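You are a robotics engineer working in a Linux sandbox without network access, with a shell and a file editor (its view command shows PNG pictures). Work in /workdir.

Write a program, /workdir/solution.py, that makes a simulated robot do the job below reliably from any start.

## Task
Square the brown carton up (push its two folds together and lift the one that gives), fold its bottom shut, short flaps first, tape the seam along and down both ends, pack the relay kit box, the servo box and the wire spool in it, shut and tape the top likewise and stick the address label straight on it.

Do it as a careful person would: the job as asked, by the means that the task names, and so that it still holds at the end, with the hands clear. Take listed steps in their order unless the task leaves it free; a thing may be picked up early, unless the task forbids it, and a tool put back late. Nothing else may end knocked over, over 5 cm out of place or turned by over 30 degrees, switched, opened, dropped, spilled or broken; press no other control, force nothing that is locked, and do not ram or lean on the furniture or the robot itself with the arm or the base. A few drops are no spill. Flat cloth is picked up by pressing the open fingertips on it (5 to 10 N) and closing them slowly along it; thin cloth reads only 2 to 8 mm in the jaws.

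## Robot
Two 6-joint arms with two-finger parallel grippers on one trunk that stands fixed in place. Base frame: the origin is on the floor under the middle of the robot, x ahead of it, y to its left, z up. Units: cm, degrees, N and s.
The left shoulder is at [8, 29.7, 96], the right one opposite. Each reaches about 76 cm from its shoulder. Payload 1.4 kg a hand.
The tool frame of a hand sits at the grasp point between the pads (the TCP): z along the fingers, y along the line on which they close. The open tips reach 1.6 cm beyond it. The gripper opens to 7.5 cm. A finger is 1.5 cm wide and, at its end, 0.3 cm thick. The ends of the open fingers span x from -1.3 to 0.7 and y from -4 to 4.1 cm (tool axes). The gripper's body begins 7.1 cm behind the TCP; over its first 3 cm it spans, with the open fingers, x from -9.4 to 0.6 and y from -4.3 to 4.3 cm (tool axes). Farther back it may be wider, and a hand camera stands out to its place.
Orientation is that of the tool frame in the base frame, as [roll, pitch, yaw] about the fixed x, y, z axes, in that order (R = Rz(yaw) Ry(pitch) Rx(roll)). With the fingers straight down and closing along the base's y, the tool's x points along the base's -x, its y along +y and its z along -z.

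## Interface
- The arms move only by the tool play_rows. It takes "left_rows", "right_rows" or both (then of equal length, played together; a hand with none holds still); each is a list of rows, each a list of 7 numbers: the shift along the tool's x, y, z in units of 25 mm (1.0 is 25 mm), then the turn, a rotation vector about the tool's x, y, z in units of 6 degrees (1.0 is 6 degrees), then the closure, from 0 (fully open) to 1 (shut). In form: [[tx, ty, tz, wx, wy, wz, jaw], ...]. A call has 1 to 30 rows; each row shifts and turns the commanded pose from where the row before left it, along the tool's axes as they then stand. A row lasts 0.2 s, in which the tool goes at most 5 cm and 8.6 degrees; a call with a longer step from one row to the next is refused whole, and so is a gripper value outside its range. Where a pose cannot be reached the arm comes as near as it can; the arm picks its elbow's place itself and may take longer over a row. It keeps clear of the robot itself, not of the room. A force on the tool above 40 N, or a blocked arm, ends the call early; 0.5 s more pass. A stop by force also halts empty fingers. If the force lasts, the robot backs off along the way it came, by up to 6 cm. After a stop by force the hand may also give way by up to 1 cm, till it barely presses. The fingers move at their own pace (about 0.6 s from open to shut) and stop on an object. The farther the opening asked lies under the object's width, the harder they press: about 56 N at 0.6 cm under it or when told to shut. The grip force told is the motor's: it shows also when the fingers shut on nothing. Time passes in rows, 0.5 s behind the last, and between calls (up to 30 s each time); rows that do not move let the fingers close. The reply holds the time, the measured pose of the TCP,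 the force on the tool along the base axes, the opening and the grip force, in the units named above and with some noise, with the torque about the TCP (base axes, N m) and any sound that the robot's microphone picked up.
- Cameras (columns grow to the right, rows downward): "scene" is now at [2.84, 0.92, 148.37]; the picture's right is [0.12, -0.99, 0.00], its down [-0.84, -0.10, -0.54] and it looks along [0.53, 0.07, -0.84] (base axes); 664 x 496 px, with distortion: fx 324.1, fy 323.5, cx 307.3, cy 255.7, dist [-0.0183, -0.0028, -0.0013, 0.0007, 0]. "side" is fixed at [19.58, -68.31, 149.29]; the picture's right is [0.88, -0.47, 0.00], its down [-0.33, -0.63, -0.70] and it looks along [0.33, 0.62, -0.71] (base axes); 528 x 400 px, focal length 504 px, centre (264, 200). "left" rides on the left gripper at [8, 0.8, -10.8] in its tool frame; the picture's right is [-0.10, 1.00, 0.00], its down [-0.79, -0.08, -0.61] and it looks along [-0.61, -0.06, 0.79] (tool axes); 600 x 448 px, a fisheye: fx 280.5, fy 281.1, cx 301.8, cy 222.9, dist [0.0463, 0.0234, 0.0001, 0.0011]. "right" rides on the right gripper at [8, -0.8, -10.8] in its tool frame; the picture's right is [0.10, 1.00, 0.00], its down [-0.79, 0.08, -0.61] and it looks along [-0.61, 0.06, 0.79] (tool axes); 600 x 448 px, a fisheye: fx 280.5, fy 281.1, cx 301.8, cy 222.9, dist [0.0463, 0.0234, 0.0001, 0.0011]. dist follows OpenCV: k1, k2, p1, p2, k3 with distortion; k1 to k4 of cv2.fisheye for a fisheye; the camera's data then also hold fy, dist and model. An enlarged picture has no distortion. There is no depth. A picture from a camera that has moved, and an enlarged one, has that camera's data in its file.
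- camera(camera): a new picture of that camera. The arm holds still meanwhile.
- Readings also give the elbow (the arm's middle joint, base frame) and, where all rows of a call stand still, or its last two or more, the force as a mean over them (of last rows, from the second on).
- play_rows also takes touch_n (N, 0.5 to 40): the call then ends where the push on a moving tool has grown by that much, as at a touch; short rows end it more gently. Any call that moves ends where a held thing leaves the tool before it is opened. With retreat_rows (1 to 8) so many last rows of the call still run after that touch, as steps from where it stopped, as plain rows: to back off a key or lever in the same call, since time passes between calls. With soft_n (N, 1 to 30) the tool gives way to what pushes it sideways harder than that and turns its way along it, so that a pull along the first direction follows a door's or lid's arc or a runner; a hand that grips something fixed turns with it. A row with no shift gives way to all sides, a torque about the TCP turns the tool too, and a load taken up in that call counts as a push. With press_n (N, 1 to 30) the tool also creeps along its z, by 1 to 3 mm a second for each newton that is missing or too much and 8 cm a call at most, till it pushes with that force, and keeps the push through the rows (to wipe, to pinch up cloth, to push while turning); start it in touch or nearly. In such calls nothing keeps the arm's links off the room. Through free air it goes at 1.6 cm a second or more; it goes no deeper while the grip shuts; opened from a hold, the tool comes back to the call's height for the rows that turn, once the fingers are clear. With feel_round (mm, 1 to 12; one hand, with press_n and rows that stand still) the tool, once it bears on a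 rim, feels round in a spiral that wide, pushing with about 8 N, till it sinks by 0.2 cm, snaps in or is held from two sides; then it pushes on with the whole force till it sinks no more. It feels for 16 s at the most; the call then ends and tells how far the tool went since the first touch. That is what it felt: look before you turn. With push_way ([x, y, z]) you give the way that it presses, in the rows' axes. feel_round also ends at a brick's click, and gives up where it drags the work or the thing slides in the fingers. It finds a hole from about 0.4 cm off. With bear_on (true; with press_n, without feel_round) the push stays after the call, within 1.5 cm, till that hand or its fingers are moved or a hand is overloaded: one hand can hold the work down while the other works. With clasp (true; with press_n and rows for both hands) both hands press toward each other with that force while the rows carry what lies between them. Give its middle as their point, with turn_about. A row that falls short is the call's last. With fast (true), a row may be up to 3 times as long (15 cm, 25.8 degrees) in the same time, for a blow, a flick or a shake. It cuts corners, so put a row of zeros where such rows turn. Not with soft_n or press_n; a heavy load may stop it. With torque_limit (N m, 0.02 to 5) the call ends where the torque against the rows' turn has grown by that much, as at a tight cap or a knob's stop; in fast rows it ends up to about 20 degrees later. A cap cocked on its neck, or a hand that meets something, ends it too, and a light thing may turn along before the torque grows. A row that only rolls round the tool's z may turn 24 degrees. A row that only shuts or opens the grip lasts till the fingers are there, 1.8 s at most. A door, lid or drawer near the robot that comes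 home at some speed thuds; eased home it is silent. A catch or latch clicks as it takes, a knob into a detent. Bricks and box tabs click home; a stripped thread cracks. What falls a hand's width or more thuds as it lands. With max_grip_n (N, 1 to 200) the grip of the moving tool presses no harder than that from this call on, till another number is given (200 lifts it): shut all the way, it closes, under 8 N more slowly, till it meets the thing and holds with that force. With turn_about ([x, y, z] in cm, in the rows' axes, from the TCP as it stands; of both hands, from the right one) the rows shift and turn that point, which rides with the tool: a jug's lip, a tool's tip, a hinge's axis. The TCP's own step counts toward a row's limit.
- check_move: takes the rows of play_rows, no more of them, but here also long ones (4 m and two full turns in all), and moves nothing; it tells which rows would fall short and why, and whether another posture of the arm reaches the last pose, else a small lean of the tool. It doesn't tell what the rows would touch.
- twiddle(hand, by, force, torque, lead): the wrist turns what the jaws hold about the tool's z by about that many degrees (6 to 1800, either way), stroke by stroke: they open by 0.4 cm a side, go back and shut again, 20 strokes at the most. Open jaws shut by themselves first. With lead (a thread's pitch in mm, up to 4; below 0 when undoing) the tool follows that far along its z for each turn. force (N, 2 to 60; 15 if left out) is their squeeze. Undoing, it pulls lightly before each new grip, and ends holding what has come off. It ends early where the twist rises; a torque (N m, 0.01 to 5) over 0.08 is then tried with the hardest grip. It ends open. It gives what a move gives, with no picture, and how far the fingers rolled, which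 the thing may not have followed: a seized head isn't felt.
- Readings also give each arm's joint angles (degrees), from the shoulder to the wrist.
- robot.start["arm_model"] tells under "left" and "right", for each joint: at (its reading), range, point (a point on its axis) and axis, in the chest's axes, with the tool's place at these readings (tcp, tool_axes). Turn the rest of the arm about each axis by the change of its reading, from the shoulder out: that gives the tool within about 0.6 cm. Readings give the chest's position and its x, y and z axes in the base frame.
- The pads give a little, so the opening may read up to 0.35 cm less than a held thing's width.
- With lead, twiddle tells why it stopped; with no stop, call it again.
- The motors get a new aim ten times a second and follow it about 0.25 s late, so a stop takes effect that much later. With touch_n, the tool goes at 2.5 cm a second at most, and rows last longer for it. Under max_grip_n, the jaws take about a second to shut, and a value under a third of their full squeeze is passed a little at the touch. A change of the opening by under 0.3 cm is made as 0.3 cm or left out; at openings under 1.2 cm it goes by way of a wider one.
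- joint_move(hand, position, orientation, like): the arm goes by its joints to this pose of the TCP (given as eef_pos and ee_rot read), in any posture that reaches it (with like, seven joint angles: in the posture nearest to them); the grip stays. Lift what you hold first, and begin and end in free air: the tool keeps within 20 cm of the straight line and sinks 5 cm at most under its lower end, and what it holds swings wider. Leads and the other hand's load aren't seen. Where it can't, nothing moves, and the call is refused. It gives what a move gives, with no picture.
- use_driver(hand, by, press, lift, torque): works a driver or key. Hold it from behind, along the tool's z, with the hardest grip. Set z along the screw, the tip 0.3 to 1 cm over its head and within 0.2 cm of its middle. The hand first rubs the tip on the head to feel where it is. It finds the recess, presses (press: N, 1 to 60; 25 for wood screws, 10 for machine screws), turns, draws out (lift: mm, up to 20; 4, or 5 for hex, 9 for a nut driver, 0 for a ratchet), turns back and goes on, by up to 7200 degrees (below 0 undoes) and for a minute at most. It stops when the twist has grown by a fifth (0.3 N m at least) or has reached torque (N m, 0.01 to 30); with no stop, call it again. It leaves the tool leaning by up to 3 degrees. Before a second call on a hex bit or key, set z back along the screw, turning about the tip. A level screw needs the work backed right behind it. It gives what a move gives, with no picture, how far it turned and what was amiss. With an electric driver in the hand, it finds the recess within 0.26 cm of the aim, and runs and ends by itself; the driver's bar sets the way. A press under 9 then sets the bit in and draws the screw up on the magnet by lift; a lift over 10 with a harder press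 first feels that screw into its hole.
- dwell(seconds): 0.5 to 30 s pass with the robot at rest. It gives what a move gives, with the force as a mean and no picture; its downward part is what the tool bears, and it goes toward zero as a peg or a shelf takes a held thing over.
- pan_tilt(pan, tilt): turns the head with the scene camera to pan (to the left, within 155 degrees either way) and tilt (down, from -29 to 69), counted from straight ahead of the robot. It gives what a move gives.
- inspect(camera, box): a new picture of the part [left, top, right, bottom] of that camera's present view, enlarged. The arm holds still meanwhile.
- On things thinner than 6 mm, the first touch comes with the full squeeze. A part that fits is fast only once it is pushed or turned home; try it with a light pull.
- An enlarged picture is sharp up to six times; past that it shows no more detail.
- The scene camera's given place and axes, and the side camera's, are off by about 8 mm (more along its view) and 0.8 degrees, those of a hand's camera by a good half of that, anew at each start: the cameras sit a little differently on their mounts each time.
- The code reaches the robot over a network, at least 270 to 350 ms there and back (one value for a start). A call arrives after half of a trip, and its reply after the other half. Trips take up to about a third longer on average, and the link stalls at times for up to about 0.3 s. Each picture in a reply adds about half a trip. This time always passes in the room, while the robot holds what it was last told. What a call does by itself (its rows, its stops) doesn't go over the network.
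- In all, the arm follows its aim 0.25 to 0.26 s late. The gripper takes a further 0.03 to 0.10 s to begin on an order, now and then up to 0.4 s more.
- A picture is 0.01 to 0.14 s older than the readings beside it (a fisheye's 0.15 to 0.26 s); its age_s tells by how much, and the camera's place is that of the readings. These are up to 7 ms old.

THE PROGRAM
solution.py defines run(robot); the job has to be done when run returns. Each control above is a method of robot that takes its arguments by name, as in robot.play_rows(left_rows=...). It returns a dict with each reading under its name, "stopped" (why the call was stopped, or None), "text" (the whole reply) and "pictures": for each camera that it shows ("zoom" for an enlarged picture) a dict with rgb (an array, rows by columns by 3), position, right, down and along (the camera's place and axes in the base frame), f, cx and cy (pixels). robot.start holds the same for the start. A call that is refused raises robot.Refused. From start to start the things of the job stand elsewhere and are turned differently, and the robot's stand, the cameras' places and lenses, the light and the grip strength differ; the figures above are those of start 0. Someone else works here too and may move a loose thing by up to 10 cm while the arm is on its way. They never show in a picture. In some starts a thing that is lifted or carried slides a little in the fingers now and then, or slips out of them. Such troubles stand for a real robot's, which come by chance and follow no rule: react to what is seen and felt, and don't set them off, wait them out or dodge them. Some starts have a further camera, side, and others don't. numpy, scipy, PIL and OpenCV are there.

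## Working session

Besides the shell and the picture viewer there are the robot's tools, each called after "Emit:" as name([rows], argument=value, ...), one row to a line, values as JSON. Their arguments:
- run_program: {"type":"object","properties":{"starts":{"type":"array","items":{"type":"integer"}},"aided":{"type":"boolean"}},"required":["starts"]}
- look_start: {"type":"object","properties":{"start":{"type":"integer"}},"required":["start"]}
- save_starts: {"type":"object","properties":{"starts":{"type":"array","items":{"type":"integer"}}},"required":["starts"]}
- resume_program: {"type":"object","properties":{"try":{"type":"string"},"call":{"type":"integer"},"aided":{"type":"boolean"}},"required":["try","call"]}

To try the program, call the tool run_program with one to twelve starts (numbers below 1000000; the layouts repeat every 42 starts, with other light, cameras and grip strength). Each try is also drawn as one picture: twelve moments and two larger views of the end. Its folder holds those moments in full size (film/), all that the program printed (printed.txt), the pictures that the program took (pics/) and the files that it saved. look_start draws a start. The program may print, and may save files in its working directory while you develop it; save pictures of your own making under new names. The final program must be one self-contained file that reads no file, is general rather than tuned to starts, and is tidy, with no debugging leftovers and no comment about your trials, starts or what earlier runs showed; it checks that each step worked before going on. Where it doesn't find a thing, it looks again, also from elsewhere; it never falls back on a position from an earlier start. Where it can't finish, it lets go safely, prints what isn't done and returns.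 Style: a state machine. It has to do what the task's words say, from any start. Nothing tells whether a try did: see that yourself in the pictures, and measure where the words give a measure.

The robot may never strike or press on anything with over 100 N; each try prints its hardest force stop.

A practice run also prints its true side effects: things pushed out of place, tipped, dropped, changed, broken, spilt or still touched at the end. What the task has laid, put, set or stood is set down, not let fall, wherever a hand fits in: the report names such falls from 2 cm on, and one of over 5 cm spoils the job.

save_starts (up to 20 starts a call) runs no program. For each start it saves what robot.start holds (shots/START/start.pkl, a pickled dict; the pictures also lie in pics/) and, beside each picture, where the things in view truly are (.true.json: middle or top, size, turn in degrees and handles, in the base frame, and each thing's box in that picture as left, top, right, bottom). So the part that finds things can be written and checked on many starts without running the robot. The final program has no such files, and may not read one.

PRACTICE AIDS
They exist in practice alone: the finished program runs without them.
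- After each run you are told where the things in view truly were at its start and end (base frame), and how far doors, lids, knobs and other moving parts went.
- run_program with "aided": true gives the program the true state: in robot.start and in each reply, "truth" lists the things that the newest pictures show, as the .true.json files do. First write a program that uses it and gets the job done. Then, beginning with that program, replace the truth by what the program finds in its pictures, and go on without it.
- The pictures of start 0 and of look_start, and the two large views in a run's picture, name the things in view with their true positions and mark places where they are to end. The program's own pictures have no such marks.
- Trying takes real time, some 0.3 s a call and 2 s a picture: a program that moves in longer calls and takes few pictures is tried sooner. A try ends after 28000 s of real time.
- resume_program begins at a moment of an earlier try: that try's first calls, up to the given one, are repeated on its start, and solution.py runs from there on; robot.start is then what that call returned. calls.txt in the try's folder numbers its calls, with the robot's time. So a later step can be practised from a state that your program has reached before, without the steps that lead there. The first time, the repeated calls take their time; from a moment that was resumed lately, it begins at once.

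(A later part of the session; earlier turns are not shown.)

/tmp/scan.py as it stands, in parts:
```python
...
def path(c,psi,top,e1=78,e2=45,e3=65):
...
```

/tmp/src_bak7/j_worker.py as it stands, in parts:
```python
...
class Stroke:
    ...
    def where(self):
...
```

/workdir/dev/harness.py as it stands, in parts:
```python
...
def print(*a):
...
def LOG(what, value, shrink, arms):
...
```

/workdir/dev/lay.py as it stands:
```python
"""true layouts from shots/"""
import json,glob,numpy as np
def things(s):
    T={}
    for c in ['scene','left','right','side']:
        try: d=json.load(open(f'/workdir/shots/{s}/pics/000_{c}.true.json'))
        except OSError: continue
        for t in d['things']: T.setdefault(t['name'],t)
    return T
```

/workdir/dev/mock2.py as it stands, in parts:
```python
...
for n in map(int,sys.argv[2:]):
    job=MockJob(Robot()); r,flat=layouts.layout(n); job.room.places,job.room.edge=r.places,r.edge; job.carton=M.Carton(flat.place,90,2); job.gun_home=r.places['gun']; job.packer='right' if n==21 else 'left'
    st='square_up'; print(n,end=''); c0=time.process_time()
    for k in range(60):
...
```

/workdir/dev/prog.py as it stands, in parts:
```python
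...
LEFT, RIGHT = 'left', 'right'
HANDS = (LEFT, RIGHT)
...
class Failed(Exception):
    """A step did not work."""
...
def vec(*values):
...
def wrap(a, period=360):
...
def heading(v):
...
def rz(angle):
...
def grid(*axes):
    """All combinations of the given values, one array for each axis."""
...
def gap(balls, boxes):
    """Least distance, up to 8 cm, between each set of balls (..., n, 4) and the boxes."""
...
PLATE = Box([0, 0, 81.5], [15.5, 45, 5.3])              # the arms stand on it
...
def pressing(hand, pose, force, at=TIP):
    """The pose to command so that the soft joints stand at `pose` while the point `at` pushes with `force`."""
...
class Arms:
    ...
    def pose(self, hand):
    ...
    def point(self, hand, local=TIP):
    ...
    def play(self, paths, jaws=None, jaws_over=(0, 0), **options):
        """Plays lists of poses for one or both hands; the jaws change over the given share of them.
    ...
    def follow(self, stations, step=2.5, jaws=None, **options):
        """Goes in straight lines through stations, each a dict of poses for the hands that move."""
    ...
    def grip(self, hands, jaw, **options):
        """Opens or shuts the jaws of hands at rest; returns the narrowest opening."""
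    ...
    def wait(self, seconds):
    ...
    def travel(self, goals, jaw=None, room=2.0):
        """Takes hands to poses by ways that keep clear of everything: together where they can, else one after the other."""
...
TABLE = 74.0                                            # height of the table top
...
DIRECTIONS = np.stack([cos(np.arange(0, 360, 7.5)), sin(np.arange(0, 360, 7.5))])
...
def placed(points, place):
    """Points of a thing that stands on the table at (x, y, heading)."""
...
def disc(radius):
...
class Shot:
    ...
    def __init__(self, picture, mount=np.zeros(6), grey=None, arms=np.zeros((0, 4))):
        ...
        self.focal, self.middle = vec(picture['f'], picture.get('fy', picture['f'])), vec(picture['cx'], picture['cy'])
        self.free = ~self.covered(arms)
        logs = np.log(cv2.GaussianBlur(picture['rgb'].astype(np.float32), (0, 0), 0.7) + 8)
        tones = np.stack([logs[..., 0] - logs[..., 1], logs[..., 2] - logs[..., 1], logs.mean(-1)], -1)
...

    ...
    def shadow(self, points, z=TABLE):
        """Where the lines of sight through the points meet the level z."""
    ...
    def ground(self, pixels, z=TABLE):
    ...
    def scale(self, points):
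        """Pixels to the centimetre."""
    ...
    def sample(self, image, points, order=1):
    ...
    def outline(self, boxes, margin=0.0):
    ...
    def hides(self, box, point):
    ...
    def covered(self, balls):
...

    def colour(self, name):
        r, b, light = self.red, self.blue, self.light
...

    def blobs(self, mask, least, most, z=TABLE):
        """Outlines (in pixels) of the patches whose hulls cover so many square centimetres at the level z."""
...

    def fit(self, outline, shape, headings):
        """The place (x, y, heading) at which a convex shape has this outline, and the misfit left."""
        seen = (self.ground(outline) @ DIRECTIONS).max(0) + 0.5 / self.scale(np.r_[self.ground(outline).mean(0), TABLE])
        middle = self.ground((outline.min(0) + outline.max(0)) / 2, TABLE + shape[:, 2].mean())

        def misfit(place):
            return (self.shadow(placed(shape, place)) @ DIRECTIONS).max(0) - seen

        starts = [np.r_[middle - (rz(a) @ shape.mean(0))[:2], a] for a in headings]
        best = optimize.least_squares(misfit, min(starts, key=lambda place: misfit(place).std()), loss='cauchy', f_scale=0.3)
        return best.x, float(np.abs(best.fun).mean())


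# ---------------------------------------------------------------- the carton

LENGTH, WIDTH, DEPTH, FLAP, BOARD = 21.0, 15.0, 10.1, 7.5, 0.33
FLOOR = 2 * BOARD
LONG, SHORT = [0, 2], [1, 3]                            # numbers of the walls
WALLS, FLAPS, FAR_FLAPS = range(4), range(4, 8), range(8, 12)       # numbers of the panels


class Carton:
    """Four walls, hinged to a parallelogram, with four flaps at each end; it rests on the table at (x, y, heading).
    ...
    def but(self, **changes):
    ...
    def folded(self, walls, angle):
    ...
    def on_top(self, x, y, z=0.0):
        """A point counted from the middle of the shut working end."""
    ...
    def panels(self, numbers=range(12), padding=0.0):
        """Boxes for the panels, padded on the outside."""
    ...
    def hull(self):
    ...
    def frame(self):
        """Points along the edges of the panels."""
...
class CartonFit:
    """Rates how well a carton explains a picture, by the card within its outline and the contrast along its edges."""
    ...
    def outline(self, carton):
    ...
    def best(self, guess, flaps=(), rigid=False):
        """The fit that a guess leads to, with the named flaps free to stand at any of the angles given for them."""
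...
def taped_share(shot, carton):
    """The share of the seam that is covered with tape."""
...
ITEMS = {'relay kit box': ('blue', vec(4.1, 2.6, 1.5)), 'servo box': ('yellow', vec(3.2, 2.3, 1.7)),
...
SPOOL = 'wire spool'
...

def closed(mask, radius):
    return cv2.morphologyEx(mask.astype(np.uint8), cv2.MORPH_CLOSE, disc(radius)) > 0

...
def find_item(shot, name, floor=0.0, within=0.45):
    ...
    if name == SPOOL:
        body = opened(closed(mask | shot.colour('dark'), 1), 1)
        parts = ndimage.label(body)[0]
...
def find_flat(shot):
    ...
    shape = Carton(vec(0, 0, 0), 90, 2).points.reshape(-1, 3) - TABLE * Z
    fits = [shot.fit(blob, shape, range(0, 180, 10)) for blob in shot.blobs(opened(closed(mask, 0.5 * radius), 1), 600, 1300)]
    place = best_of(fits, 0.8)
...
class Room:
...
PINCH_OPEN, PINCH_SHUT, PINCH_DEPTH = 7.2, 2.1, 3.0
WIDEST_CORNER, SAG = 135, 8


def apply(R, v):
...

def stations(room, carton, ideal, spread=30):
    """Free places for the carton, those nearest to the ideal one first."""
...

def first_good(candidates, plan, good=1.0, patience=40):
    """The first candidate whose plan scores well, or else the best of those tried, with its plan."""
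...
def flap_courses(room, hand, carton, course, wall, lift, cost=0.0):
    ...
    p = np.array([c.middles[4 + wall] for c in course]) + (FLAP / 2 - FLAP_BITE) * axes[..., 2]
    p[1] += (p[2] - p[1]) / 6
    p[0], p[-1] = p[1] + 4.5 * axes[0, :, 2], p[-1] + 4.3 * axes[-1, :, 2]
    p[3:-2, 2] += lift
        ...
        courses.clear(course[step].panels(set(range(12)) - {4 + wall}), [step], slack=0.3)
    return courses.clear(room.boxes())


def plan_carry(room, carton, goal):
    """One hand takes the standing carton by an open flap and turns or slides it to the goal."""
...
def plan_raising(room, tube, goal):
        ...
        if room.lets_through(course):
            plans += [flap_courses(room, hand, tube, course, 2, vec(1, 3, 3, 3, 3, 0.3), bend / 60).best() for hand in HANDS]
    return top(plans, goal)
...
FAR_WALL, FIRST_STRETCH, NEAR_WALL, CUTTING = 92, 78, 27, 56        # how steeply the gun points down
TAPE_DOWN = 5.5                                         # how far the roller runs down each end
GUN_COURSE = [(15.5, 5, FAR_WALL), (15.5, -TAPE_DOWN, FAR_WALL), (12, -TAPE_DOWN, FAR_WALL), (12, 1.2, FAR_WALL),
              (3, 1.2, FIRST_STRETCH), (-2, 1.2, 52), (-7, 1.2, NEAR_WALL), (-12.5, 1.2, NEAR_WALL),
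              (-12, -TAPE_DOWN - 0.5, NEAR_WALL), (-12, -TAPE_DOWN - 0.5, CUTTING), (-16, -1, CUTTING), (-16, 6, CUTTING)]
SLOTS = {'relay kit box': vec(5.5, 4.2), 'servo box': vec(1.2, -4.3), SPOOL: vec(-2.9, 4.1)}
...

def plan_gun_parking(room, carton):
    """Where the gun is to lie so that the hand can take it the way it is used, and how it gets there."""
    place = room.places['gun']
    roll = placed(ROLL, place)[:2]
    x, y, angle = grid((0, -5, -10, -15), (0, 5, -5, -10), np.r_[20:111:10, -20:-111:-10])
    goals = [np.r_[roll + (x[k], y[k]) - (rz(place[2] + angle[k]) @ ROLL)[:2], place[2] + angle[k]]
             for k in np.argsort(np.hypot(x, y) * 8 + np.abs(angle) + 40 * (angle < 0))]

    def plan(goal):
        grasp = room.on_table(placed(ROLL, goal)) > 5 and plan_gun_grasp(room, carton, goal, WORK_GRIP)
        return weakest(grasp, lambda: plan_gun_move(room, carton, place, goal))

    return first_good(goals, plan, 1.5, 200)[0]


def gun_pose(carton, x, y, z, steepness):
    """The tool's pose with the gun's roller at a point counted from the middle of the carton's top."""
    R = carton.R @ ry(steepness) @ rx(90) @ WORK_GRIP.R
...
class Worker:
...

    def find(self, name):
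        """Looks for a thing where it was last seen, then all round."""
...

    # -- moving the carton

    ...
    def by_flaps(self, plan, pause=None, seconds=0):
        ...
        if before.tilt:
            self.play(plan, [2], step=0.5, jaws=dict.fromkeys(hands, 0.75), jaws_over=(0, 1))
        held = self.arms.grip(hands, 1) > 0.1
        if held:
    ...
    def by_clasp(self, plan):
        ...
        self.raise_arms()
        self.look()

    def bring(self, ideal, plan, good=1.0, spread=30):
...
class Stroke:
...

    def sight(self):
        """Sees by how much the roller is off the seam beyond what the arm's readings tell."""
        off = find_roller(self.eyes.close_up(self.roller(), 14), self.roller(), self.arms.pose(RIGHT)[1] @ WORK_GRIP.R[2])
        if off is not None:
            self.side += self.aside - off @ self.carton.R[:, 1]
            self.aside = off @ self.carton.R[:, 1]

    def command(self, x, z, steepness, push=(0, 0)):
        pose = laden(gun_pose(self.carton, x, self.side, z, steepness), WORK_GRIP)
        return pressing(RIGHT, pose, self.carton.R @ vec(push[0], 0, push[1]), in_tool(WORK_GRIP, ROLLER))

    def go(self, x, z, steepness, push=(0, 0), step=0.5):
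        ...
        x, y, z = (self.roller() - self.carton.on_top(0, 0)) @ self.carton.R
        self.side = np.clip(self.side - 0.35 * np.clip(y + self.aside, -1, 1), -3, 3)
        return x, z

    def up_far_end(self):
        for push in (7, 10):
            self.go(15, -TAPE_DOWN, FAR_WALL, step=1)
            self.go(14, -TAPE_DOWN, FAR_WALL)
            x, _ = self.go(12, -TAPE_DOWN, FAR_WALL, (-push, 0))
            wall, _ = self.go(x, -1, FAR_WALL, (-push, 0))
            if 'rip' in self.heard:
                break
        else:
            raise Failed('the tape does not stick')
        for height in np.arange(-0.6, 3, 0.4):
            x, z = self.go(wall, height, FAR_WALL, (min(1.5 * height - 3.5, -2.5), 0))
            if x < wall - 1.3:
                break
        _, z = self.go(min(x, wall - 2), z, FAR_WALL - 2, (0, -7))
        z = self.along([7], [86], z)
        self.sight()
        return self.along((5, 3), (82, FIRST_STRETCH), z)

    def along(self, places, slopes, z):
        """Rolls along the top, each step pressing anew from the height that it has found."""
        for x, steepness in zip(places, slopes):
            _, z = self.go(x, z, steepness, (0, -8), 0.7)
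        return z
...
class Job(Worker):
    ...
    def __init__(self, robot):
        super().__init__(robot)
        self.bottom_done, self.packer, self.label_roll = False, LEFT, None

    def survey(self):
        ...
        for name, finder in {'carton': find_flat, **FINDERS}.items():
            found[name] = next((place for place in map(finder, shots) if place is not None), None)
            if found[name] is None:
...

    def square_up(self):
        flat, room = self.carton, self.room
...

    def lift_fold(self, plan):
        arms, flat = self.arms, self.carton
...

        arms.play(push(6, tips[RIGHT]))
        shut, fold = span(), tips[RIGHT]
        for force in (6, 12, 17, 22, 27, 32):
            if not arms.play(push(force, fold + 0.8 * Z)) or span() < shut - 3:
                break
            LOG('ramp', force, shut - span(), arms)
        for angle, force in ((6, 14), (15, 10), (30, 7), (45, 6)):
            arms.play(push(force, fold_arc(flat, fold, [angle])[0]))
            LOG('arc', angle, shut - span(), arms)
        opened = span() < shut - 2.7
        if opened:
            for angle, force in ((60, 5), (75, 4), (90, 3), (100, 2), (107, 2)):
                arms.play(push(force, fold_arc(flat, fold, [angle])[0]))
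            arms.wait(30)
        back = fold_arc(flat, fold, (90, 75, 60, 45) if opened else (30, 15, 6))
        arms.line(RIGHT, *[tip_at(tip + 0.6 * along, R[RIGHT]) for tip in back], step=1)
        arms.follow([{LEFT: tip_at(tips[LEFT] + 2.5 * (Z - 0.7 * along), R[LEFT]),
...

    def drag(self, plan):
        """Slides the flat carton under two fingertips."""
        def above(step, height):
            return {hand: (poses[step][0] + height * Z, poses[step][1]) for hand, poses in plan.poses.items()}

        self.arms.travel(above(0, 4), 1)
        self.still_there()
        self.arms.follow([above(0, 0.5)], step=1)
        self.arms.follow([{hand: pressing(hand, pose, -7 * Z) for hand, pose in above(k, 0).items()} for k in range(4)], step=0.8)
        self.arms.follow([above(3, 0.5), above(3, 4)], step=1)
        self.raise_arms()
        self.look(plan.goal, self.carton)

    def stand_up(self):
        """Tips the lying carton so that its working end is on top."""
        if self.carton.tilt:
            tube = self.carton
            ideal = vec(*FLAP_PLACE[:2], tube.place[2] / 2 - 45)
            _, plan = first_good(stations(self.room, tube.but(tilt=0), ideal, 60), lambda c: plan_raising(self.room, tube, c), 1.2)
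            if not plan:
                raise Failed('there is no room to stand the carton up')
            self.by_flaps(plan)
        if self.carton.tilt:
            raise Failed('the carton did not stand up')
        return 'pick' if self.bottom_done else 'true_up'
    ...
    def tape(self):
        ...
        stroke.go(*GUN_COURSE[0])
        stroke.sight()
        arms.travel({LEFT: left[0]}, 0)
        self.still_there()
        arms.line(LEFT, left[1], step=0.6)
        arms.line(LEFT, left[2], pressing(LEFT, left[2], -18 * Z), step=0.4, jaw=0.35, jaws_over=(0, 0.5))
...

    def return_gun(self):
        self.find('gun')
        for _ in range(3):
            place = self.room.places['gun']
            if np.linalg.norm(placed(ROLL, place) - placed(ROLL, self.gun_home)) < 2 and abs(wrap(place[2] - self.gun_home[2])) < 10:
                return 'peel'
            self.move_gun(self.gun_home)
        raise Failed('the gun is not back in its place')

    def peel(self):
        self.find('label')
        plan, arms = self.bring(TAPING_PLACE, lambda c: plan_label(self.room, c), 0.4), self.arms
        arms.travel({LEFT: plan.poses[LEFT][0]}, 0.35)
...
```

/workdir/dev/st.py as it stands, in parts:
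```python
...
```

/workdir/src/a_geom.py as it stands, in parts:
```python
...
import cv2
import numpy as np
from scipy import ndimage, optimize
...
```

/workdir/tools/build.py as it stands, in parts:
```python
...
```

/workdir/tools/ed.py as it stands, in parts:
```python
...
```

```bash
cd /workdir; tail -32 runs/061_start12/log.txt | cut -c1-200; python3 - <<'E'
import sys; sys.path.insert(0,'dev')
from st import *
for run in ('061_12','061_4','061_0','061_6'):
    L=load(run)
    for i,e in enumerate(L):
        if e[1]=='tape' and e[0]=='zoom' and (i+1==len(L) or L[i+1][1]!='tape'):
            s=shot_of(e); c=Carton(*e[8]).folded(WALLS,90); c=CartonFit(s,c.centre).best(c)
            pts = np.array([[c.on_top(x, y) for y in (-1.2, -0.6, 0, 0.6, 1.2)] for x in np.arange(-9.5, 9.6, 0.5)])
            print(run,i,'%.2f'%taped_share(s,c),''.join(str(int(v)) for v in s.sample(s.colour('tape'),pts).sum(1)))
    for i,e in enumerate(L):
        if e[1]=='return_gun' and e[0]=='zoom' and 'red tape gun' in e[9]:
            t=e[9]['red tape gun']; print('  ',i,find_gun(shot_of(e)),t['centre'],t['yaw'])
    print([ (e[1]['gun_home']) for e in states(run)][-1])
E
```

```text
  in rel[ 5.8  4.1  1.9 -1.9  0. ] ser[-0.9 -3.9  2.   1.1  4. ] wir[ -1.5   3.9   1.9 -18.9   5. ]
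fold_long @432 t=1172
fetch_gun @433 t=1173
  bring [ 44.   -9.5 -41.1] 1.9 cpu0
  close gun [-0.2 -0.3]
tape @443 t=1192
  aside 0.0
  aside -1.4
  see [ 44.7 -10.1 -40.2] t0 c92 f[90 90 90 90 90 90 90 90] off [ 0.6 -0.5  0.9]
  in rel[ 5.7  4.   1.9 -2.8  0. ] ser[-1.1 -3.9  2.   1.2  4. ] wir[ -1.6   4.    1.9 -18.8   5. ]
return_gun @505 t=1340 ('rip', 17) ('snap', 3)
  close gun [ 0.6 -0.9]
  close gun [ 0.4 -0.9]
  close gun [ 0.4 -0.9]
return_gun: the gun is not back in its place
return_gun @545 t=1427
  in rel[ 6.   3.9  1.9 -2.8  0. ] ser[-0.9 -4.   2.   1.2  4. ] wir[ -1.3   3.9   1.9 -18.8   5. ]
  close gun [ 0.4 -0.9]
  close gun [ 0.4 -0.9]
  close gun [ 0.4 -0.9]
return_gun: the gun is not back in its place
return_gun @588 t=1517
  in rel[ 5.9  4.   1.9 -2.2  0. ] ser[-0.8 -3.9  2.   1.8  4. ] wir[ -1.4   3.9   1.9 -18.2   5. ]
  close gun [ 0.4 -0.9]
  close gun [ 0.4 -0.9]
peel @619 t=1581
  bring [ 44.5  -9.9 -40.8] 1.4 cpu0
stick @630 t=1603
check_label @650 t=1652
  in rel[ 6.   4.1  1.9 -2.8  0. ] ser[-0.8 -3.8  2.   1.2  4. ] wir[ -1.4   4.    1.9 -18.8   5. ]
Done.
end None @653 t=1660 real=2194 cpu=134
061_12 29 0.97 555555555555555555555555555555555555530
061_12 92 1.00 555555555555555555555555555555555555555
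[ 45.4 -54.8  29.4]
061_4 29 1.00 555555555555555555555555555555555555555
061_4 100 0.00 000000000000000000000000000000000000000
061_4 109 0.21 000000000000000000000000000000042333344
[ 33.3 -39.1   9.2]
061_0 31 0.00 000000000000000000000000000000000000000
061_0 46 1.00 555555555555555555555555555555555555555
[ 42.6 -42.5  -7.4]
061_6 38 1.00 555555555555555555555555555555555555555
061_6 104 0.21 000000000000000000000000000000034555555
[ 35.  -44.2  -3. ]
```

```bash
cd /workdir; python3 - <<'E'
import sys; sys.path.insert(0,'dev')
from st import *
L=load('061_12')
for i,e in enumerate(L):
    if e[1] in('return_gun','fetch_gun') and e[0]=='zoom':
        g=find_gun(shot_of(e)); print('  ',i,e[1],g,g is not None and placed(ROLL,g)[:2],[k for k in e[9] if 'gun' in k])
E
```

```text
   23 fetch_gun [ 45.4 -54.8  29.4] [ 56.  -47.2] []
   86 fetch_gun [ 46.9 -54.3  37.1] [ 56.3 -45.4] []
   94 return_gun [ 47.8 -53.6  43.7] [ 56.1 -43.6] []
   96 return_gun [ 46.4 -53.7  36.2] [ 56. -45.] []
   98 return_gun [ 46.3 -53.9  36.3] [ 55.8 -45.1] []
   100 return_gun [ 46.3 -53.9  36.5] [ 55.8 -45.1] []
   102 return_gun None False []
   104 return_gun [ 46.3 -53.9  36.4] [ 55.8 -45.1] []
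   106 return_gun [ 46.2 -53.8  35.9] [ 55.8 -45.1] []
   108 return_gun [ 46.  -54.   36.1] [ 55.6 -45.2] []
   110 return_gun [ 46.1 -53.9  36. ] [ 55.6 -45.1] []
   112 return_gun None False []
   114 return_gun [ 46.1 -53.9  36. ] [ 55.6 -45.2] []
   116 return_gun [ 45.9 -53.9  35.9] [ 55.5 -45.2] []
   118 return_gun [ 45.8 -54.1  35.9] [ 55.4 -45.3] []
```

```bash
cd /workdir; cat > /tmp/e.py <<'E'
from ed import *
# --- squaring
between('k_job',"    def square_up(self):","    def lift_fold(",'''    def park_gun(self):
        """Lays the gun aside, to make room for the carton and ready for the grip that it is used with."""
        parking = plan_gun_parking(self.room, self.carton)
        if parking is not None and self.gun_home is None:
            self.find('gun')
            self.move_gun(parking)
        return 'square_up'

    def square_up(self):
        flat, room = self.carton, self.room
        if flat.corner > 30:
            return 'stand_up'
        plan = plan_squaring(room, flat) if abs(wrap(flat.place[2] + 90)) < 70 else None
        if not plan or plan.score < 0.4 and self.drags < 5:
            _, way = first_good(stations(room, flat, SQUARING_PLACE, beside=SQUARING_HANDS),
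                                lambda goal: weakest(plan_drag(room, flat, goal), lambda: plan_squaring(room, goal)), 1.3)
            if way and (not plan or way.score > plan.score + 0.3):
                self.drag(way)
                return 'square_up'
        if not plan:
            raise Failed('there is no room to square the carton up')
        self.lift_fold(plan)
        if self.carton.corner < 30:
            raise Failed('the carton stayed flat')
        return 'stand_up'

''')
sub('k_job',"        self.look()\n        return 'square_up'","        self.look()\n        return 'park_gun'")
sub('k_job',"self.bottom_done, self.packer, self.label_roll = False, LEFT, None","self.bottom_done, self.packer, self.label_roll, self.drags = False, LEFT, None, 0")
between('k_job',"        arms.play(push(6, tips[RIGHT]))","        back = fold_arc(",'''        arms.play(push(6, tips[RIGHT]))
        shut, fold = span(), tips[RIGHT]
        for force, height in ((12, 0), (14, 1.5), (14, 3.2), (20, 3.2), (25, 3.2), (29, 3.2), (32, 3.2), (32, 3.4), (32, 3.6)):
            if not arms.play(push(force, fold + height * Z)) or span() < shut - 3:
                break
            LOG('ramp', force, shut - span(), arms)
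        for angle, force in ((22, 16), (33, 10), (45, 6)):
            arms.play(push(force, fold_arc(flat, fold, [angle])[0]))
            LOG('arc', angle, shut - span(), arms)
        opened = span() < shut - 3.2
        if opened:
            for angle, force in ((60, 5), (75, 4), (90, 4), (100, 4), (107, 4)):
                arms.play(push(force, fold_arc(flat, fold, [angle])[0]))
                LOG('arc', angle, shut - span(), arms)
            arms.wait(12)
''')
between('k_job',"    def drag(self, plan):","    def stand_up(",'''    def drag(self, plan):
        """Slides the flat carton under two fingertips, making up for what the soft joints leave undone."""
        arms, ahead = self.arms, dict.fromkeys(HANDS, np.zeros(3))

        def above(step, height):
            return {hand: (poses[step][0] + height * Z, poses[step][1]) for hand, poses in plan.poses.items()}

        def pressed(step):
            return {hand: pressing(hand, (p + ahead[hand], R), -7 * Z) for hand, (p, R) in above(step, 0).items()}

        arms.travel(above(0, 4), 1)
        self.still_there()
        self.drags += 1
        arms.follow([above(0, 0.5), pressed(0)], step=0.8)
        goals = {hand: arms.point(hand) + poses[3][0] - poses[0][0] for hand, poses in plan.poses.items()}
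        arms.follow([pressed(step) for step in (1, 2, 3)], step=0.8)
        for _ in range(3):
            ahead = {hand: ahead[hand] + np.clip(goals[hand] - arms.point(hand), -1.5, 1.5) * (X + Y) for hand in HANDS}
            arms.follow([pressed(3)], step=0.5)
        arms.follow([above(3, 0.5), above(3, 4)], step=1)
        self.raise_arms()
        self.look(plan.goal, self.carton)

''')
between('h_plans',"def stations(room","def first_good(",'''def stations(room, carton, ideal, spread=30, beside=np.zeros((0, 4))):
    """Free places for the carton, those nearest to the ideal one first, with room if possible for some balls beside it."""
    x, y, off = grid(np.arange(29, 66, 3), np.arange(-36, 37, 3), np.arange(-spread, spread + 1, 10))
    course = ideal[2] + off + np.round(0.5 * (np.degrees(np.arctan2(y, x)) - heading(ideal)))
    model, things = carton.but(place=vec(0, 0, 0)), room.boxes()[1:] + [PLATE]
    points, feet, hands = (part @ np.swapaxes(rz(course), 1, 2) + np.stack([x, y, 0 * x], -1)[:, None]
                           for part in (model.frame()[::3], model.feet(), beside[:, :3] + TABLE * Z))
    free = np.minimum(gap(np.insert(points, 3, 0, axis=-1), things), 3 * room.on_table(feet).min(-1) - 1.5)
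    overhang = np.maximum(-room.on_table(points).min(-1), 0)
    cost = np.hypot(x - ideal[0], y - ideal[1]) / 4 + np.abs(off) / 10 + np.maximum(6 - free, 0) / 2 + overhang / 5
    if len(beside):
        cost += np.maximum(2 - gap(np.insert(hands, 3, beside[:, 3], axis=-1), things), 0)
    return [carton.but(place=vec(x[k], y[k], course[k])) for k in np.argsort(cost)[:300] if free[k] > 1.5]


''')
sub('h_plans',"WIDEST_CORNER, SAG = 135, 8\n","WIDEST_CORNER, SAG = 135, 8\nSQUARING_HANDS = np.array([(-20.5, 0, 3, 1), (-24, -3, 7, 4), (19.5, 0, 3, 1), (20, -3, 7, 4)])      # beside the flat carton\n")
# --- flap entry
sub('h_plans',"    p[1] += (p[2] - p[1]) / 6\n","    p[1] -= (0.3 * Z + 0.5 * axes[0, :, 2]) * bool(carton.tilt)\n")
sub('h_plans',"    return courses.clear(room.boxes())\n\n\ndef plan_carry","    if carton.tilt:\n        courses.clear(carton.panels(set(FLAPS) - {4 + wall}), [0, 1], slack=-1.5)\n    return courses.clear(room.boxes())\n\n\ndef plan_carry")
sub('h_plans',"vec(1, 3, 3, 3, 3, 0.3), bend / 60)","vec(1, 3, 3, 3, 3, 0.3), (bend / 48) ** 2)")
sub('j_worker',"""            self.play(plan, [2], step=0.5, jaws=dict.fromkeys(hands, 0.75), jaws_over=(0, 1))
""","""            self.arms.grip(hands, 0.7)
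            self.play(plan, [2], step=0.5, jaws=dict.fromkeys(hands, 0.82), jaws_over=(0, 0.6))
""")
# --- gun
between('h_tools',"def plan_gun_parking(","def gun_pose(",'''def plan_gun_parking(room, carton):
    """Where the gun is to lie: out of the carton's way, and so that the hand can take it the way it is used."""
    place = room.places['gun']
    x, y, angle = grid((5, 0, -5, -10, -15), (10, 5, 0, -5, -10, -15), range(-110, 111, 10))
    rolls, turned = placed(ROLL, place) + np.c_[x, y, 0 * x] @ rz(room.edge[2]).T, rz(place[2] + angle)
    balls = rolls[:, None] + (GUN_BALLS[:, :3] - ROLL) @ np.swapaxes(turned, 1, 2)
    crowding = np.maximum(34 - np.linalg.norm(balls[..., :2] - TAPING_PLACE[:2], axis=-1).min(-1), 0)
    order = np.argsort(4 * np.hypot(x, y) + np.abs(angle) / 2 + 10 * crowding)
    goals = [np.r_[(rolls[k] - turned[k] @ ROLL)[:2], place[2] + angle[k]] for k in order if room.on_table(rolls[k]) > 7]

    def plan(goal):
        return weakest(plan_gun_grasp(room, carton, goal, WORK_GRIP), lambda: plan_gun_move(room, carton, place, goal))

    return first_good(goals, plan, 1.8, 500)[0]


''')
between('k_job',"    def return_gun(self):","    def peel(",'''    def return_gun(self):
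        self.find('gun')
        aim = home = self.gun_home
        for leeway in (1, 1, 1.3, 1.6):
            place = self.room.places['gun']
            if np.linalg.norm(placed(ROLL, place) - placed(ROLL, home)) < 2.5 * leeway and abs(wrap(place[2] - home[2])) < 14 * leeway:
                return 'peel'
            self.move_gun(aim)
            aim = aim + np.clip(wrap(home - self.room.places['gun']), (-2, -2, -10), (2, 2, 10))
        raise Failed('the gun is not back in its place')

''')
# --- tape
sub('h_tools',"TAPE_DOWN = 5.5 ","TAPE_DOWN = 4.8 ")
sub('h_tools',"(-12.5, 1.2, NEAR_WALL),\n              (-12, -TAPE_DOWN - 0.5, NEAR_WALL), (-12, -TAPE_DOWN - 0.5, CUTTING)","(-14, 0, NEAR_WALL),\n              (-12, -TAPE_DOWN - 1, NEAR_WALL), (-12, -TAPE_DOWN - 1, CUTTING)")
between('j_worker',"    def sight(self):","    def command(",'''    def sight(self):
        """Sees by how much the roller is off the seam beyond what the arm's readings tell."""
        off = find_roller(self.eyes.close_up(self.roller(), 14), self.roller(), self.arms.pose(RIGHT)[1] @ WORK_GRIP.R[2])
        if off is not None:
            self.step_aside(self.aside - off @ self.carton.R[:, 1])

    def step_aside(self, by):
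        self.side, self.aside = self.side + by, self.aside - by

''')
sub('j_worker',"self.side = np.clip(self.side - 0.35 * np.clip(y + self.aside, -1, 1), -3, 3)","self.side = np.clip(self.side - 0.35 * np.clip(y + self.aside, -1, 1), -4, 4)")
between('j_worker',"    def up_far_end(self):","    def along(",'''    def up_far_end(self):
        """Rolls up the far wall, lifts over its edge and starts along the top; returns the height of the top."""
        for push, shift in ((7, 0), (9, 1.3), (9, -2.6)):
            self.step_aside(shift)
            self.go(15, -TAPE_DOWN, FAR_WALL, step=1)
            self.go(14, -TAPE_DOWN, FAR_WALL)
            x, _ = self.go(12, -TAPE_DOWN, FAR_WALL, (-push, 0))
            wall, _ = self.go(x, -1.4, FAR_WALL, (-push, 0))
            if 'rip' in self.heard:
                break
        else:
            raise Failed('the tape does not stick')
        self.go(wall, -0.3, FAR_WALL, (-5, 0))
        self.go(wall, 0.3, FAR_WALL, (-3, 0))
        self.go(wall + 1, 0.6, FAR_WALL)
        self.go(wall + 1, 2.9, FAR_WALL)
        x, _ = self.go(wall - 0.9, 2.9, FAR_WALL)
        _, z = self.go(2 * wall - 2.2 - x, 1, FAR_WALL - 2, (0, -3))
        z = self.along([wall - 1.6, wall - 3.2], [FAR_WALL - 3, FAR_WALL - 6], z)
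        self.sight()
        return self.along((5, 3), (82, FIRST_STRETCH), z)

''')
between('j_worker',"        for push in (7, 10):\n            self.go(edge - 2.4",None,'''        for push, shift in ((7, 0), (9, 1.3), (9, -2.6)):
            self.step_aside(shift)
            self.go(edge - 2.4, level - 2.6, NEAR_WALL)
            self.heard = ''
            wall, _ = self.go(edge - 1.6, level - 2.8, NEAR_WALL, (push, 0))
            self.go(wall, level - 1.5 - TAPE_DOWN, NEAR_WALL, (push, 0))
            if 'rip' in self.heard:
                break
        stuck = 'rip' in self.heard
        for steepness in (40, 48, CUTTING, CUTTING + 8):
            if self.heard.rfind('snap') <= self.heard.rfind('rip'):
                self.go(wall, level - 1.5 - TAPE_DOWN, steepness, (5, 0))
        for x, z, steepness in GUN_COURSE[-2:]:
            self.go(x, z, steepness, step=1)
        return stuck and self.heard.rfind('snap') > self.heard.rfind('rip')


''')
sub('k_job',"        stroke.sight()\n","        stroke.sight()\n        if abs(stroke.aside) > 3.5:\n            raise Failed('the gun has slipped in the hand')\n")
# --- plate and hidden outlines
sub('d_shot',"        self.free = ~self.covered(arms)\n","        self.free = ~self.covered(arms) & ~self.behind_plate()\n")
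sub('d_shot',"    def colour(self, name):",'''    def behind_plate(self):
        v, u = np.mgrid[:self.height:4, :self.width:4]
        x, y = np.moveaxis(self.ground(np.stack([u, v], -1) + 1.5, PLATE.centre[2] + PLATE.half[2]), -1, 0)
        inside = np.minimum(PLATE.half[0] - x, PLATE.half[1] - np.abs(y)).astype(np.float32)
        return (cv2.resize(inside, None, fx=4, fy=4)[:self.height, :self.width] > 0) & (self.origin[0] < PLATE.half[0])

    def colour(self, name):''')
between('d_shot',"    def fit(self, outline",None,'''    def fit(self, outline, shape, headings):
        """The place (x, y, heading) at which a convex shape has this outline, and the misfit left.

        On sides where the outline ends at the robot, the shape may reach farther."""
        extents = self.ground(outline) @ DIRECTIONS
        seen = extents.max(0) + 0.5 / self.scale(np.r_[self.ground(outline).mean(0), TABLE])
        middle = self.ground((outline.min(0) + outline.max(0)) / 2, TABLE + shape[:, 2].mean())
        u, v = outline[extents.argmax(0)].astype(int).T
        cut = cv2.erode(self.free.astype(np.uint8), disc(2))[v, u] == 0
        most = np.where(cut & (cut.mean() < 0.45), 0, np.inf)

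        def misfit(place):
            return np.minimum((self.shadow(placed(shape, place)) @ DIRECTIONS).max(0) - seen, most)

        starts = [np.r_[middle - (rz(a) @ shape.mean(0))[:2], a] for a in headings]
        best = optimize.least_squares(misfit, min(starts, key=lambda place: misfit(place).std()), loss='cauchy', f_scale=0.3)
        return best.x, float(np.abs(best.fun).sum() / np.isinf(most).sum())


''')
sub('e_things',"body = opened(closed(mask | shot.colour('dark'), 1), 1)","body = opened(closed(mask | shot.colour('dark') & shot.free, 1), 1)")
E
PYTHONPATH=tools python3 /tmp/e.py; python3 tools/build.py; cat > /tmp/t.py <<'E'
import sys; sys.path.insert(0,'dev')
from st import *
import time
L=load('063_20')
ims=[]
for i in (0,2,3,4,6):
    e=list(L[i]); e[3]=L[4][3]; t=time.time(); s=shot_of(e); print(time.time()-t,[find_item(s,n) for n in ITEMS],e[9].get(SPOOL,{}).get('centre'))
    im=s.picture['rgb'][:,:,::-1].copy(); im[~s.free,2]=150; ims.append(im)
cv2.imwrite('view/m.png',np.hstack(ims[:2]))
E
python3 /tmp/t.py
```

```text
2360 lines
0.08377695083618164 [array([ 27.3,  20.2, 136.6]), array([30.9, 10.5, 23.7]), None] [21.3, 8.2, 75.6]
0.07639050483703613 [array([ 27.1,  20.4, 136.6]), array([30.8, 10.7, 25.5]), None] [21.3, 8.2, 75.6]
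0.07986712455749512 [array([ 27.2,  20. , 136.5]), array([30.9, 10.2, 21.5]), None] [21.3, 8.2, 75.6]
0.0667574405670166 [array([ 27.3,  20.2, 136.6]), array([31. , 10.5, 23.5]), None] [21.3, 8.2, 75.6]
0.06507349014282227 [array([ 27.1,  20.4, 136.2]), array([30.7, 10.7, 25. ]), None] [21.3, 8.2, 75.6]
```

View /workdir/view/m.png

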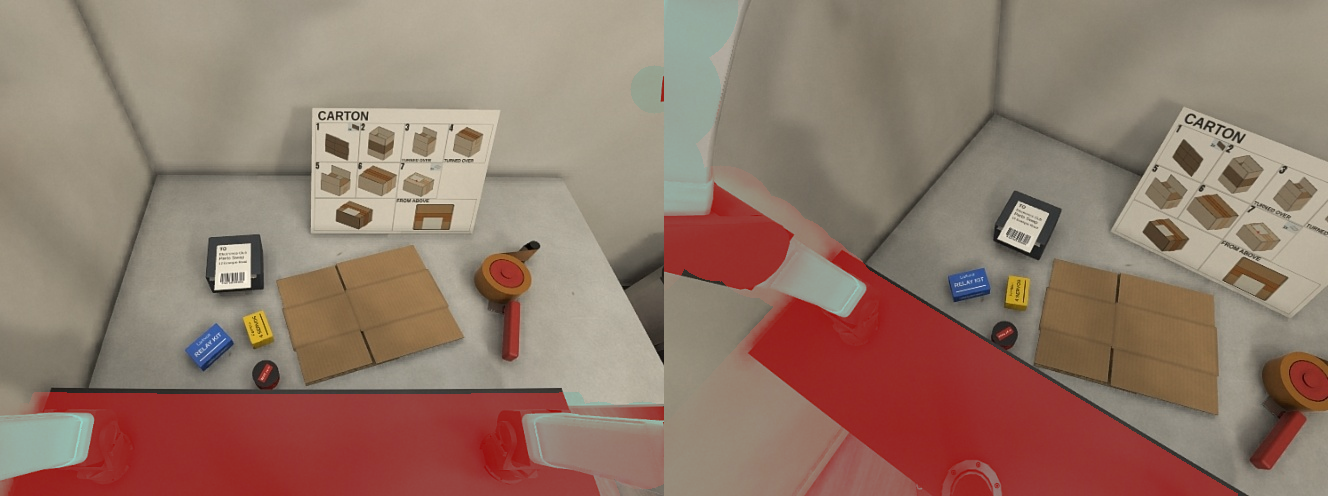

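```bash
cd /workdir; PYTHONPATH=tools python3 - <<'E'
from ed import *
sub('d_shot',"np.minimum(PLATE.half[0] - x, PLATE.half[1] - np.abs(y))","np.minimum(PLATE.half[0] + 1.1 - x, PLATE.half[1] + 1 - np.abs(y))")
E
python3 tools/build.py; python3 /tmp/t.py
cat > dev/t_survey.py <<'E'
"""all finders on the survey pictures of all runs, against the truth"""
import sys,glob; sys.path.insert(0,'dev')
from st import *
for d in sorted(glob.glob('runs/%s_start*'%sys.argv[1])):
    run=d[5:].replace('start',''); L=load(run); S=states(run)
    if len(L)<4 or L[0][1]!='survey': continue
    mount=[e for e in L if e[1]!='survey' or e[0]=='zoom']; mount=(mount or L[-1:])[0][3]; out=[]
    for i in (0,2,3):
        e=list(L[i]); e[3]=mount; s=shot_of(e); T=e[9]
        for n in ITEMS:
            p=find_item(s,n)
            if n in T: out.append('-' if p is None else '%.1f'%np.linalg.norm(p[:2]-T[n]['centre'][:2]))
        out.append(''.join('-' if f(s) is None else c for f,c in ((find_gun,'G'),(find_label,'L'),(find_flat,'F')))+' |')
    print(run,*out)
E
python3 dev/t_survey.py '06[13]'
```

```text
2360 lines
0.08767008781433105 [array([ 27.3,  20.2, 136.6]), array([30.9, 10.5, 23.7]), array([21.4,  8.3, 90. ])] [21.3, 8.2, 75.6]
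0.07184576988220215 [array([ 27.1,  20.4, 136.6]), array([30.8, 10.7, 25.5]), array([21.3,  8.5,  0.2])] [21.3, 8.2, 75.6]
0.07519364356994629 [array([ 27.2,  20. , 136.5]), array([30.9, 10.2, 21.5]), array([21.4,  8. , 83.4])] [21.3, 8.2, 75.6]
0.07015252113342285 [array([ 27.3,  20.2, 136.6]), array([31. , 10.5, 23.5]), array([ 21.4,   8.2, 111.6])] [21.3, 8.2, 75.6]
0.07252717018127441 [array([ 27.1,  20.4, 136.2]), array([30.7, 10.7, 25. ]), array([21.3,  8.5,  1.3])] [21.3, 8.2, 75.6]
061_0 0.4 0.3 0.3 GLF | 0.2 0.1 0.1 GLF | 0.5 0.5 0.4 GLF |
061_1 0.3 0.2 0.3 GL- | 0.2 0.2 0.3 GL- | 0.3 0.3 0.3 GLF |
061_10 0.5 0.5 0.4 GLF | 0.4 0.1 0.1 GLF | 0.7 0.6 0.6 GLF |
061_12 0.3 0.2 0.3 GLF | 0.2 0.3 0.1 GLF | 0.4 0.3 0.4 GLF |
061_2 0.3 0.1 0.2 GLF | 0.4 0.5 0.2 GLF | 0.2 0.1 0.1 GLF |
061_3 0.2 0.0 0.2 GLF | 0.2 0.2 0.3 GLF | 0.5 0.4 0.4 GLF |
061_4 0.3 0.1 0.3 GLF | 0.3 0.2 0.2 GLF | 0.2 0.3 0.3 GLF |
061_5 0.1 0.4 0.2 GLF | 0.3 0.3 0.1 GLF | 0.3 0.3 0.4 GLF |
061_6 0.1 0.2 0.4 GLF | 0.1 0.1 0.3 GLF | 0.4 0.5 0.6 GLF |
061_8 0.3 0.4 0.0 G-- | 0.4 - 0.2 GLF | 0.4 0.3 0.2 GLF |
063_1 0.2 0.3 0.3 GLF | 0.2 0.1 0.3 GLF | 0.2 0.3 0.3 GLF |
063_10 0.5 0.4 0.4 GLF | 0.2 0.2 0.1 GLF | 0.6 0.6 0.6 GLF |
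063_13 0.5 0.4 0.3 GLF | 0.5 0.3 0.4 GLF | 0.3 0.4 0.2 GLF |
063_15 0.4 0.5 0.5 GLF | 0.2 0.3 0.4 GLF | 0.6 0.7 0.6 GLF |
063_18 0.2 0.4 0.3 GL- | 0.4 0.3 0.2 GL- | 0.3 0.3 0.3 GLF |
063_2 0.3 0.2 0.2 GLF | 0.2 0.4 0.2 GLF | 0.3 0.1 0.2 GLF |
063_20 0.2 0.1 0.1 GLF | 0.1 0.3 0.3 GLF | 0.3 0.2 0.2 GLF |
063_3 0.2 0.1 0.2 GLF | 0.2 0.2 0.2 GLF | 0.5 0.4 0.4 GLF |
063_5 0.1 0.4 0.2 GLF | 0.2 0.3 0.2 GLF | 0.3 0.4 0.5 GLF |
063_6 0.2 0.2 0.4 GLF | 0.1 0.1 0.3 GLF | 0.4 0.5 0.6 GLF |
```

```bash
cd /workdir; cat > /tmp/t.py <<'E'
import sys; sys.path.insert(0,'dev')
from st import *
ims=[]
for run in ('061_1','061_8','063_18'):
    L=load(run); e=list(L[0]); e[3]=L[4][3]; s=shot_of(e); im=s.picture['rgb'][:,:,::-1].copy(); m=im.copy()
    m[s.colour('card')]=(0,255,0); m[s.colour('dark')]=(255,0,0); m[s.colour('tape')]=(0,0,255)
    ims.append(np.vstack([im[120:420,100:600],m[120:420,100:600]]))
    mask=s.colour('card'); radius = s.scale(np.r_[s.ground(vec(s.width, s.height) / 2), TABLE])
    shape = Carton(vec(0, 0, 0), 90, 2).points.reshape(-1, 3) - TABLE * Z
    print(run,s.grey.round(2).tolist(),[s.fit(blob, shape, range(0, 180, 10)) for blob in s.blobs(opened(closed(mask, 0.5 * radius), 1), 300, 3300)])
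cv2.imwrite('view/m.png',np.hstack(ims))
E
python3 /tmp/t.py
```

```text
061_1 [0.07999999821186066, -0.11999999731779099, 5.099999904632568] [(array([ 53. , -16.2,  69.6]), 1.0494480749798127)]
061_8 [0.09000000357627869, -0.10999999940395355, 5.119999885559082] [(array([ 49.9, -15.2,  72.6]), 1.032816313580576)]
063_18 [0.07000000029802322, -0.10999999940395355, 5.039999961853027] [(array([ 30.6, -15. ,  86.8]), 1.4341094295886065)]
```

View /workdir/view/m.png

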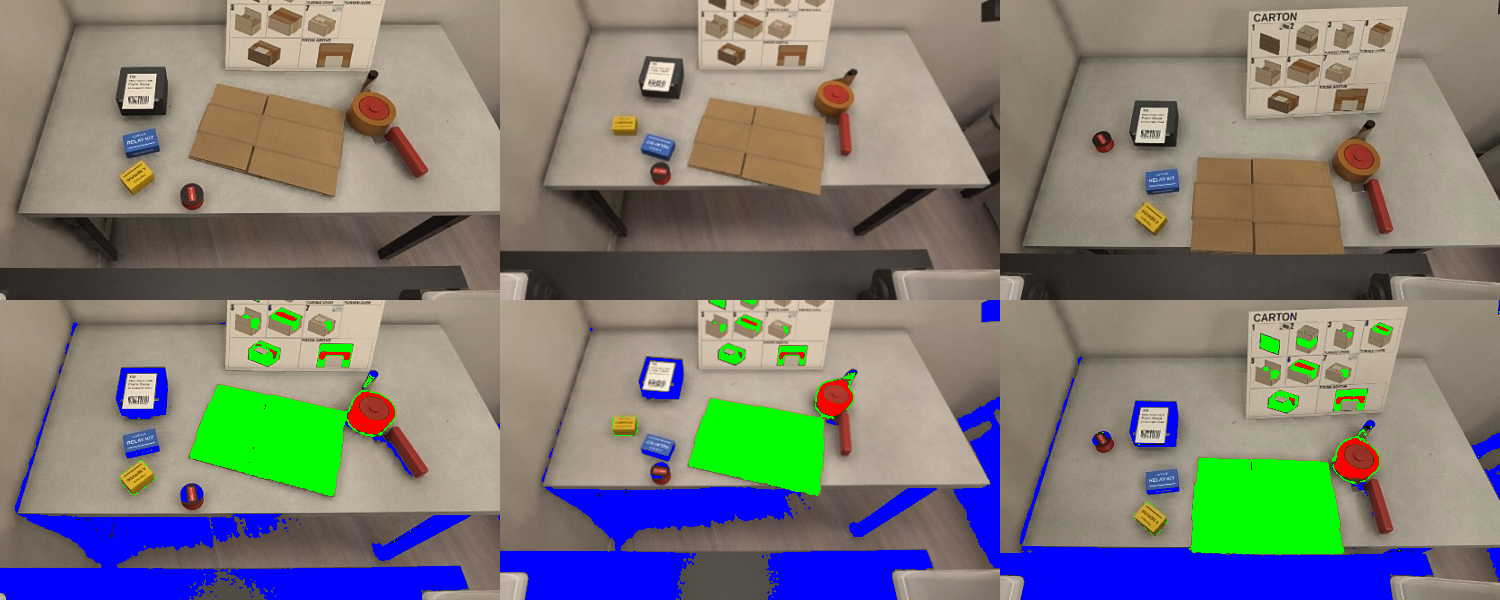

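```bash
cd /workdir; cat > /tmp/e.py <<'E'
from ed import *
sub('e_things',"shot.blobs(opened(closed(mask, 0.5 * radius), 1), 600, 1300)","shot.blobs(opened(closed(opened(mask, 0.4 * radius), 0.7 * radius), radius), 600, 1300)")
between('j_worker',"    def find(self, name):","    # -- moving the carton",'''    def views(self):
        """Pictures of the table from one side to the other, first wide and then enlarged."""
        for pan in (0, 40, -40, 70, -70):
            yield self.eyes.turn_head(pan, 57)
        for x, y in ((32, 20), (56, 16), (44, -14), (46, -46), (26, 46), (60, 44), (18, -50)):
            yield self.eyes.close_up(vec(x, y, TABLE), 23)

    def find(self, name):
        """Looks for a thing where it was last seen, then all round; behind the carton it counts as being where it was."""
        self.raise_arms()
        finder, last = FINDERS[name], self.room.places.get(name)

        def closely(rough):
            return finder(self.eyes.close_up(placed(ROLL * 0.7 if name == 'gun' else 3 * Z, rough), 19 if name == 'gun' else 14))

        place = None if last is None else closely(last)
        hidden = last is not None and self.eyes.view.hides(self.carton.hull(), placed(3 * Z, last))
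        if place is None:
            rough = first_found(map(finder, islice(self.views(), 2 if hidden else None)))
            place = last if rough is None and hidden else rough if rough is None else first_found((closely(rough), rough))
        if place is None:
            raise Failed('the %s is not to be seen' % name)
        self.room.places[name] = place

    def close_look(self, hand, name):
        """How far a thing lies from where it is thought to be, as the hand above it sees it."""
        shot, place = self.eyes.from_hand(hand), self.room.places[name]
        seen = find_handle(shot, place) if name == 'gun' else find_item(shot, name)
        if seen is not None and np.linalg.norm(seen[:2] - place[:2]) < 2.5:
            return np.r_[seen[:2] - place[:2], 0]
        doubted, self.doubted = self.doubted, place
        if np.linalg.norm(doubted[:2] - place[:2]) > 1:
            self.room.places[name] = place if seen is None or name == 'gun' else seen
            raise Moved('the %s has been moved' % name)
        return np.zeros(3)

''')
sub('k_job',"found[name] = next((place for place in map(finder, shots) if place is not None), None)","found[name] = first_found(map(finder, chain(shots, self.views())))")
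sub('e_things',"def closed(mask","def first_found(places):\n    return next((place for place in places if place is not None), None)\n\n\ndef closed(mask")
sub('a_geom',"import numpy as np","import numpy as np")
E
PYTHONPATH=tools python3 /tmp/e.py; sed -n 1,30p src/a_geom.py
```

```text
import re
from collections import Counter, namedtuple

import cv2
import numpy as np
from scipy import ndimage, optimize
from scipy.spatial.transform import Rotation

X, Y, Z = np.eye(3)
LEFT, RIGHT = 'left', 'right'
HANDS = (LEFT, RIGHT)
SIGN = {LEFT: 1, RIGHT: -1}
OTHER = {LEFT: RIGHT, RIGHT: LEFT}


class Failed(Exception):
    """A step did not work."""


class Moved(Failed):
    """A thing is no longer where it was seen."""


# ---------------------------------------------------------------- geometry (cm, degrees)

def vec(*values):
    return np.array(values, float)


def unit(v):
```

```bash
cd /workdir; cat > /tmp/e.py <<'E'
from ed import *
sub('a_geom',"from collections import Counter, namedtuple\n","from collections import Counter, namedtuple\nfrom itertools import chain, islice\n")
sub('j_worker',"""            place = last if rough is None and hidden else rough if rough is None else first_found((closely(rough), rough))
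        if place is None:
            raise Failed('the %s is not to be seen' % name)
""","""            if rough is None and not hidden:
                raise Failed('the %s is not to be seen' % name)
            place = last if rough is None else first_found((closely(rough), rough))
""")
E
PYTHONPATH=tools python3 /tmp/e.py; python3 tools/build.py dev 'STOP_AT="fold_short"' 'MAX_FAILS=2.9'; python3 dev/t_survey.py '06[13]' | grep -- -; sed -i "s/st='square_up'/st='park_gun'/; s/job.gun_home=r.places\['gun'\]; //" dev/mock2.py; nproc; (for g in "0 1 2 3 4 5" "6 8 10 11 12 13" "15 18 20 14 16 17" "19 22 23 24 25 28"; do python3 dev/mock2.py fold_short $g > /tmp/m_${g%% *}.txt 2>&1 & done; wait; cat /tmp/m_*.txt; rm /tmp/m_*.txt)
```

```text
2373 lines
061_8 0.3 0.4 0.0 G-F | 0.4 - 0.2 GLF | 0.4 0.3 0.2 GLF |
2
0 | park_gun | square_up | stand_up | true_up [[ 41.  -3. -78.] 1.8]  t=136 cpu=3
1 | park_gun | square_up | square_up | stand_up | true_up [[  44.   -9. -114.] 1.6]  t=132 cpu=12
2 | park_gun | square_up | stand_up | true_up [[  44.  -15. -108.] 0.5]  t=140 cpu=4
3 | park_gun | square_up | stand_up | true_up [[ 41.  -3. -82.] 1.8]  t=137 cpu=6
4 | park_gun | square_up | stand_up (14s) | true_up [[ 32.   0. -81.] 1.8]  t=141 cpu=16
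5 | park_gun | square_up | stand_up | true_up [[ 41.  -6. -77.] 1.7]  t=137 cpu=3
15 | park_gun | square_up | square_up | stand_up | true_up [[ 35.  -6. -95.] 1.8]  t=167 cpu=7
18 | park_gun | square_up | square_up | stand_up (8s) | true_up [[ 35.  -6. -96.] 1.8]  t=171 cpu=14
20 | park_gun (10s) | square_up (8s) | square_up (7s) | stand_up (11s) | true_up [[ 29. -15. -98.] 1.0]  t=139 cpu=36
14 | park_gun (8s) | square_up | stand_up | true_up [[ 38. -12. -96.] 1.7]  t=129 cpu=12
16 | park_gun | square_up | stand_up | true_up [[ 38.  -6. -88.] 1.8]  t=137 cpu=5
17 | park_gun | square_up | stand_up (7s) | true_up [[ 35.   0. -84.] 1.8]  t=139 cpu=9
19 | park_gun | square_up | stand_up (8s) | true_up [[ 35.  -6. -80.] 1.8]  t=139 cpu=14
22 | park_gun | square_up | square_up | stand_up | true_up [[ 38.  -6. -83.] 1.8]  t=166 cpu=12
23 | park_gun | square_up | stand_up (8s) | true_up [[ 38.  -3. -89.] 1.8]  t=140 cpu=12
24 | park_gun | square_up | stand_up | true_up [[  41.  -15. -107.] 0.9]  t=137 cpu=7
25 | park_gun | square_up | stand_up | true_up [[  41.   -9. -103.] 1.7]  t=137 cpu=7
28 | park_gun (11s) | square_up | square_up | stand_up (12s) | true_up [[ 32.  -3. -86.] 1.8]  t=140 cpu=29
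6 | park_gun | square_up | stand_up (7s) | true_up [[ 35.  -9. -82.] 1.8]  t=139 cpu=10
8 | park_gun | square_up | stand_up | true_up [[  44.  -12. -112.] 0.5]  t=140 cpu=5
10 | park_gun | square_up | stand_up (7s) | true_up [[ 32.   0. -85.] 1.8]  t=140 cpu=9
11 | park_gun | square_up | stand_up | true_up [[ 35.  -6. -92.] 1.8]  t=137 cpu=5
12 | park_gun | square_up | stand_up | true_up [[ 41.  -9. -93.] 1.7]  t=156 cpu=8
13 | park_gun | square_up | square_up | stand_up (7s) | true_up [[  32.  -18. -106.] 0.9]  t=166 cpu=9
```

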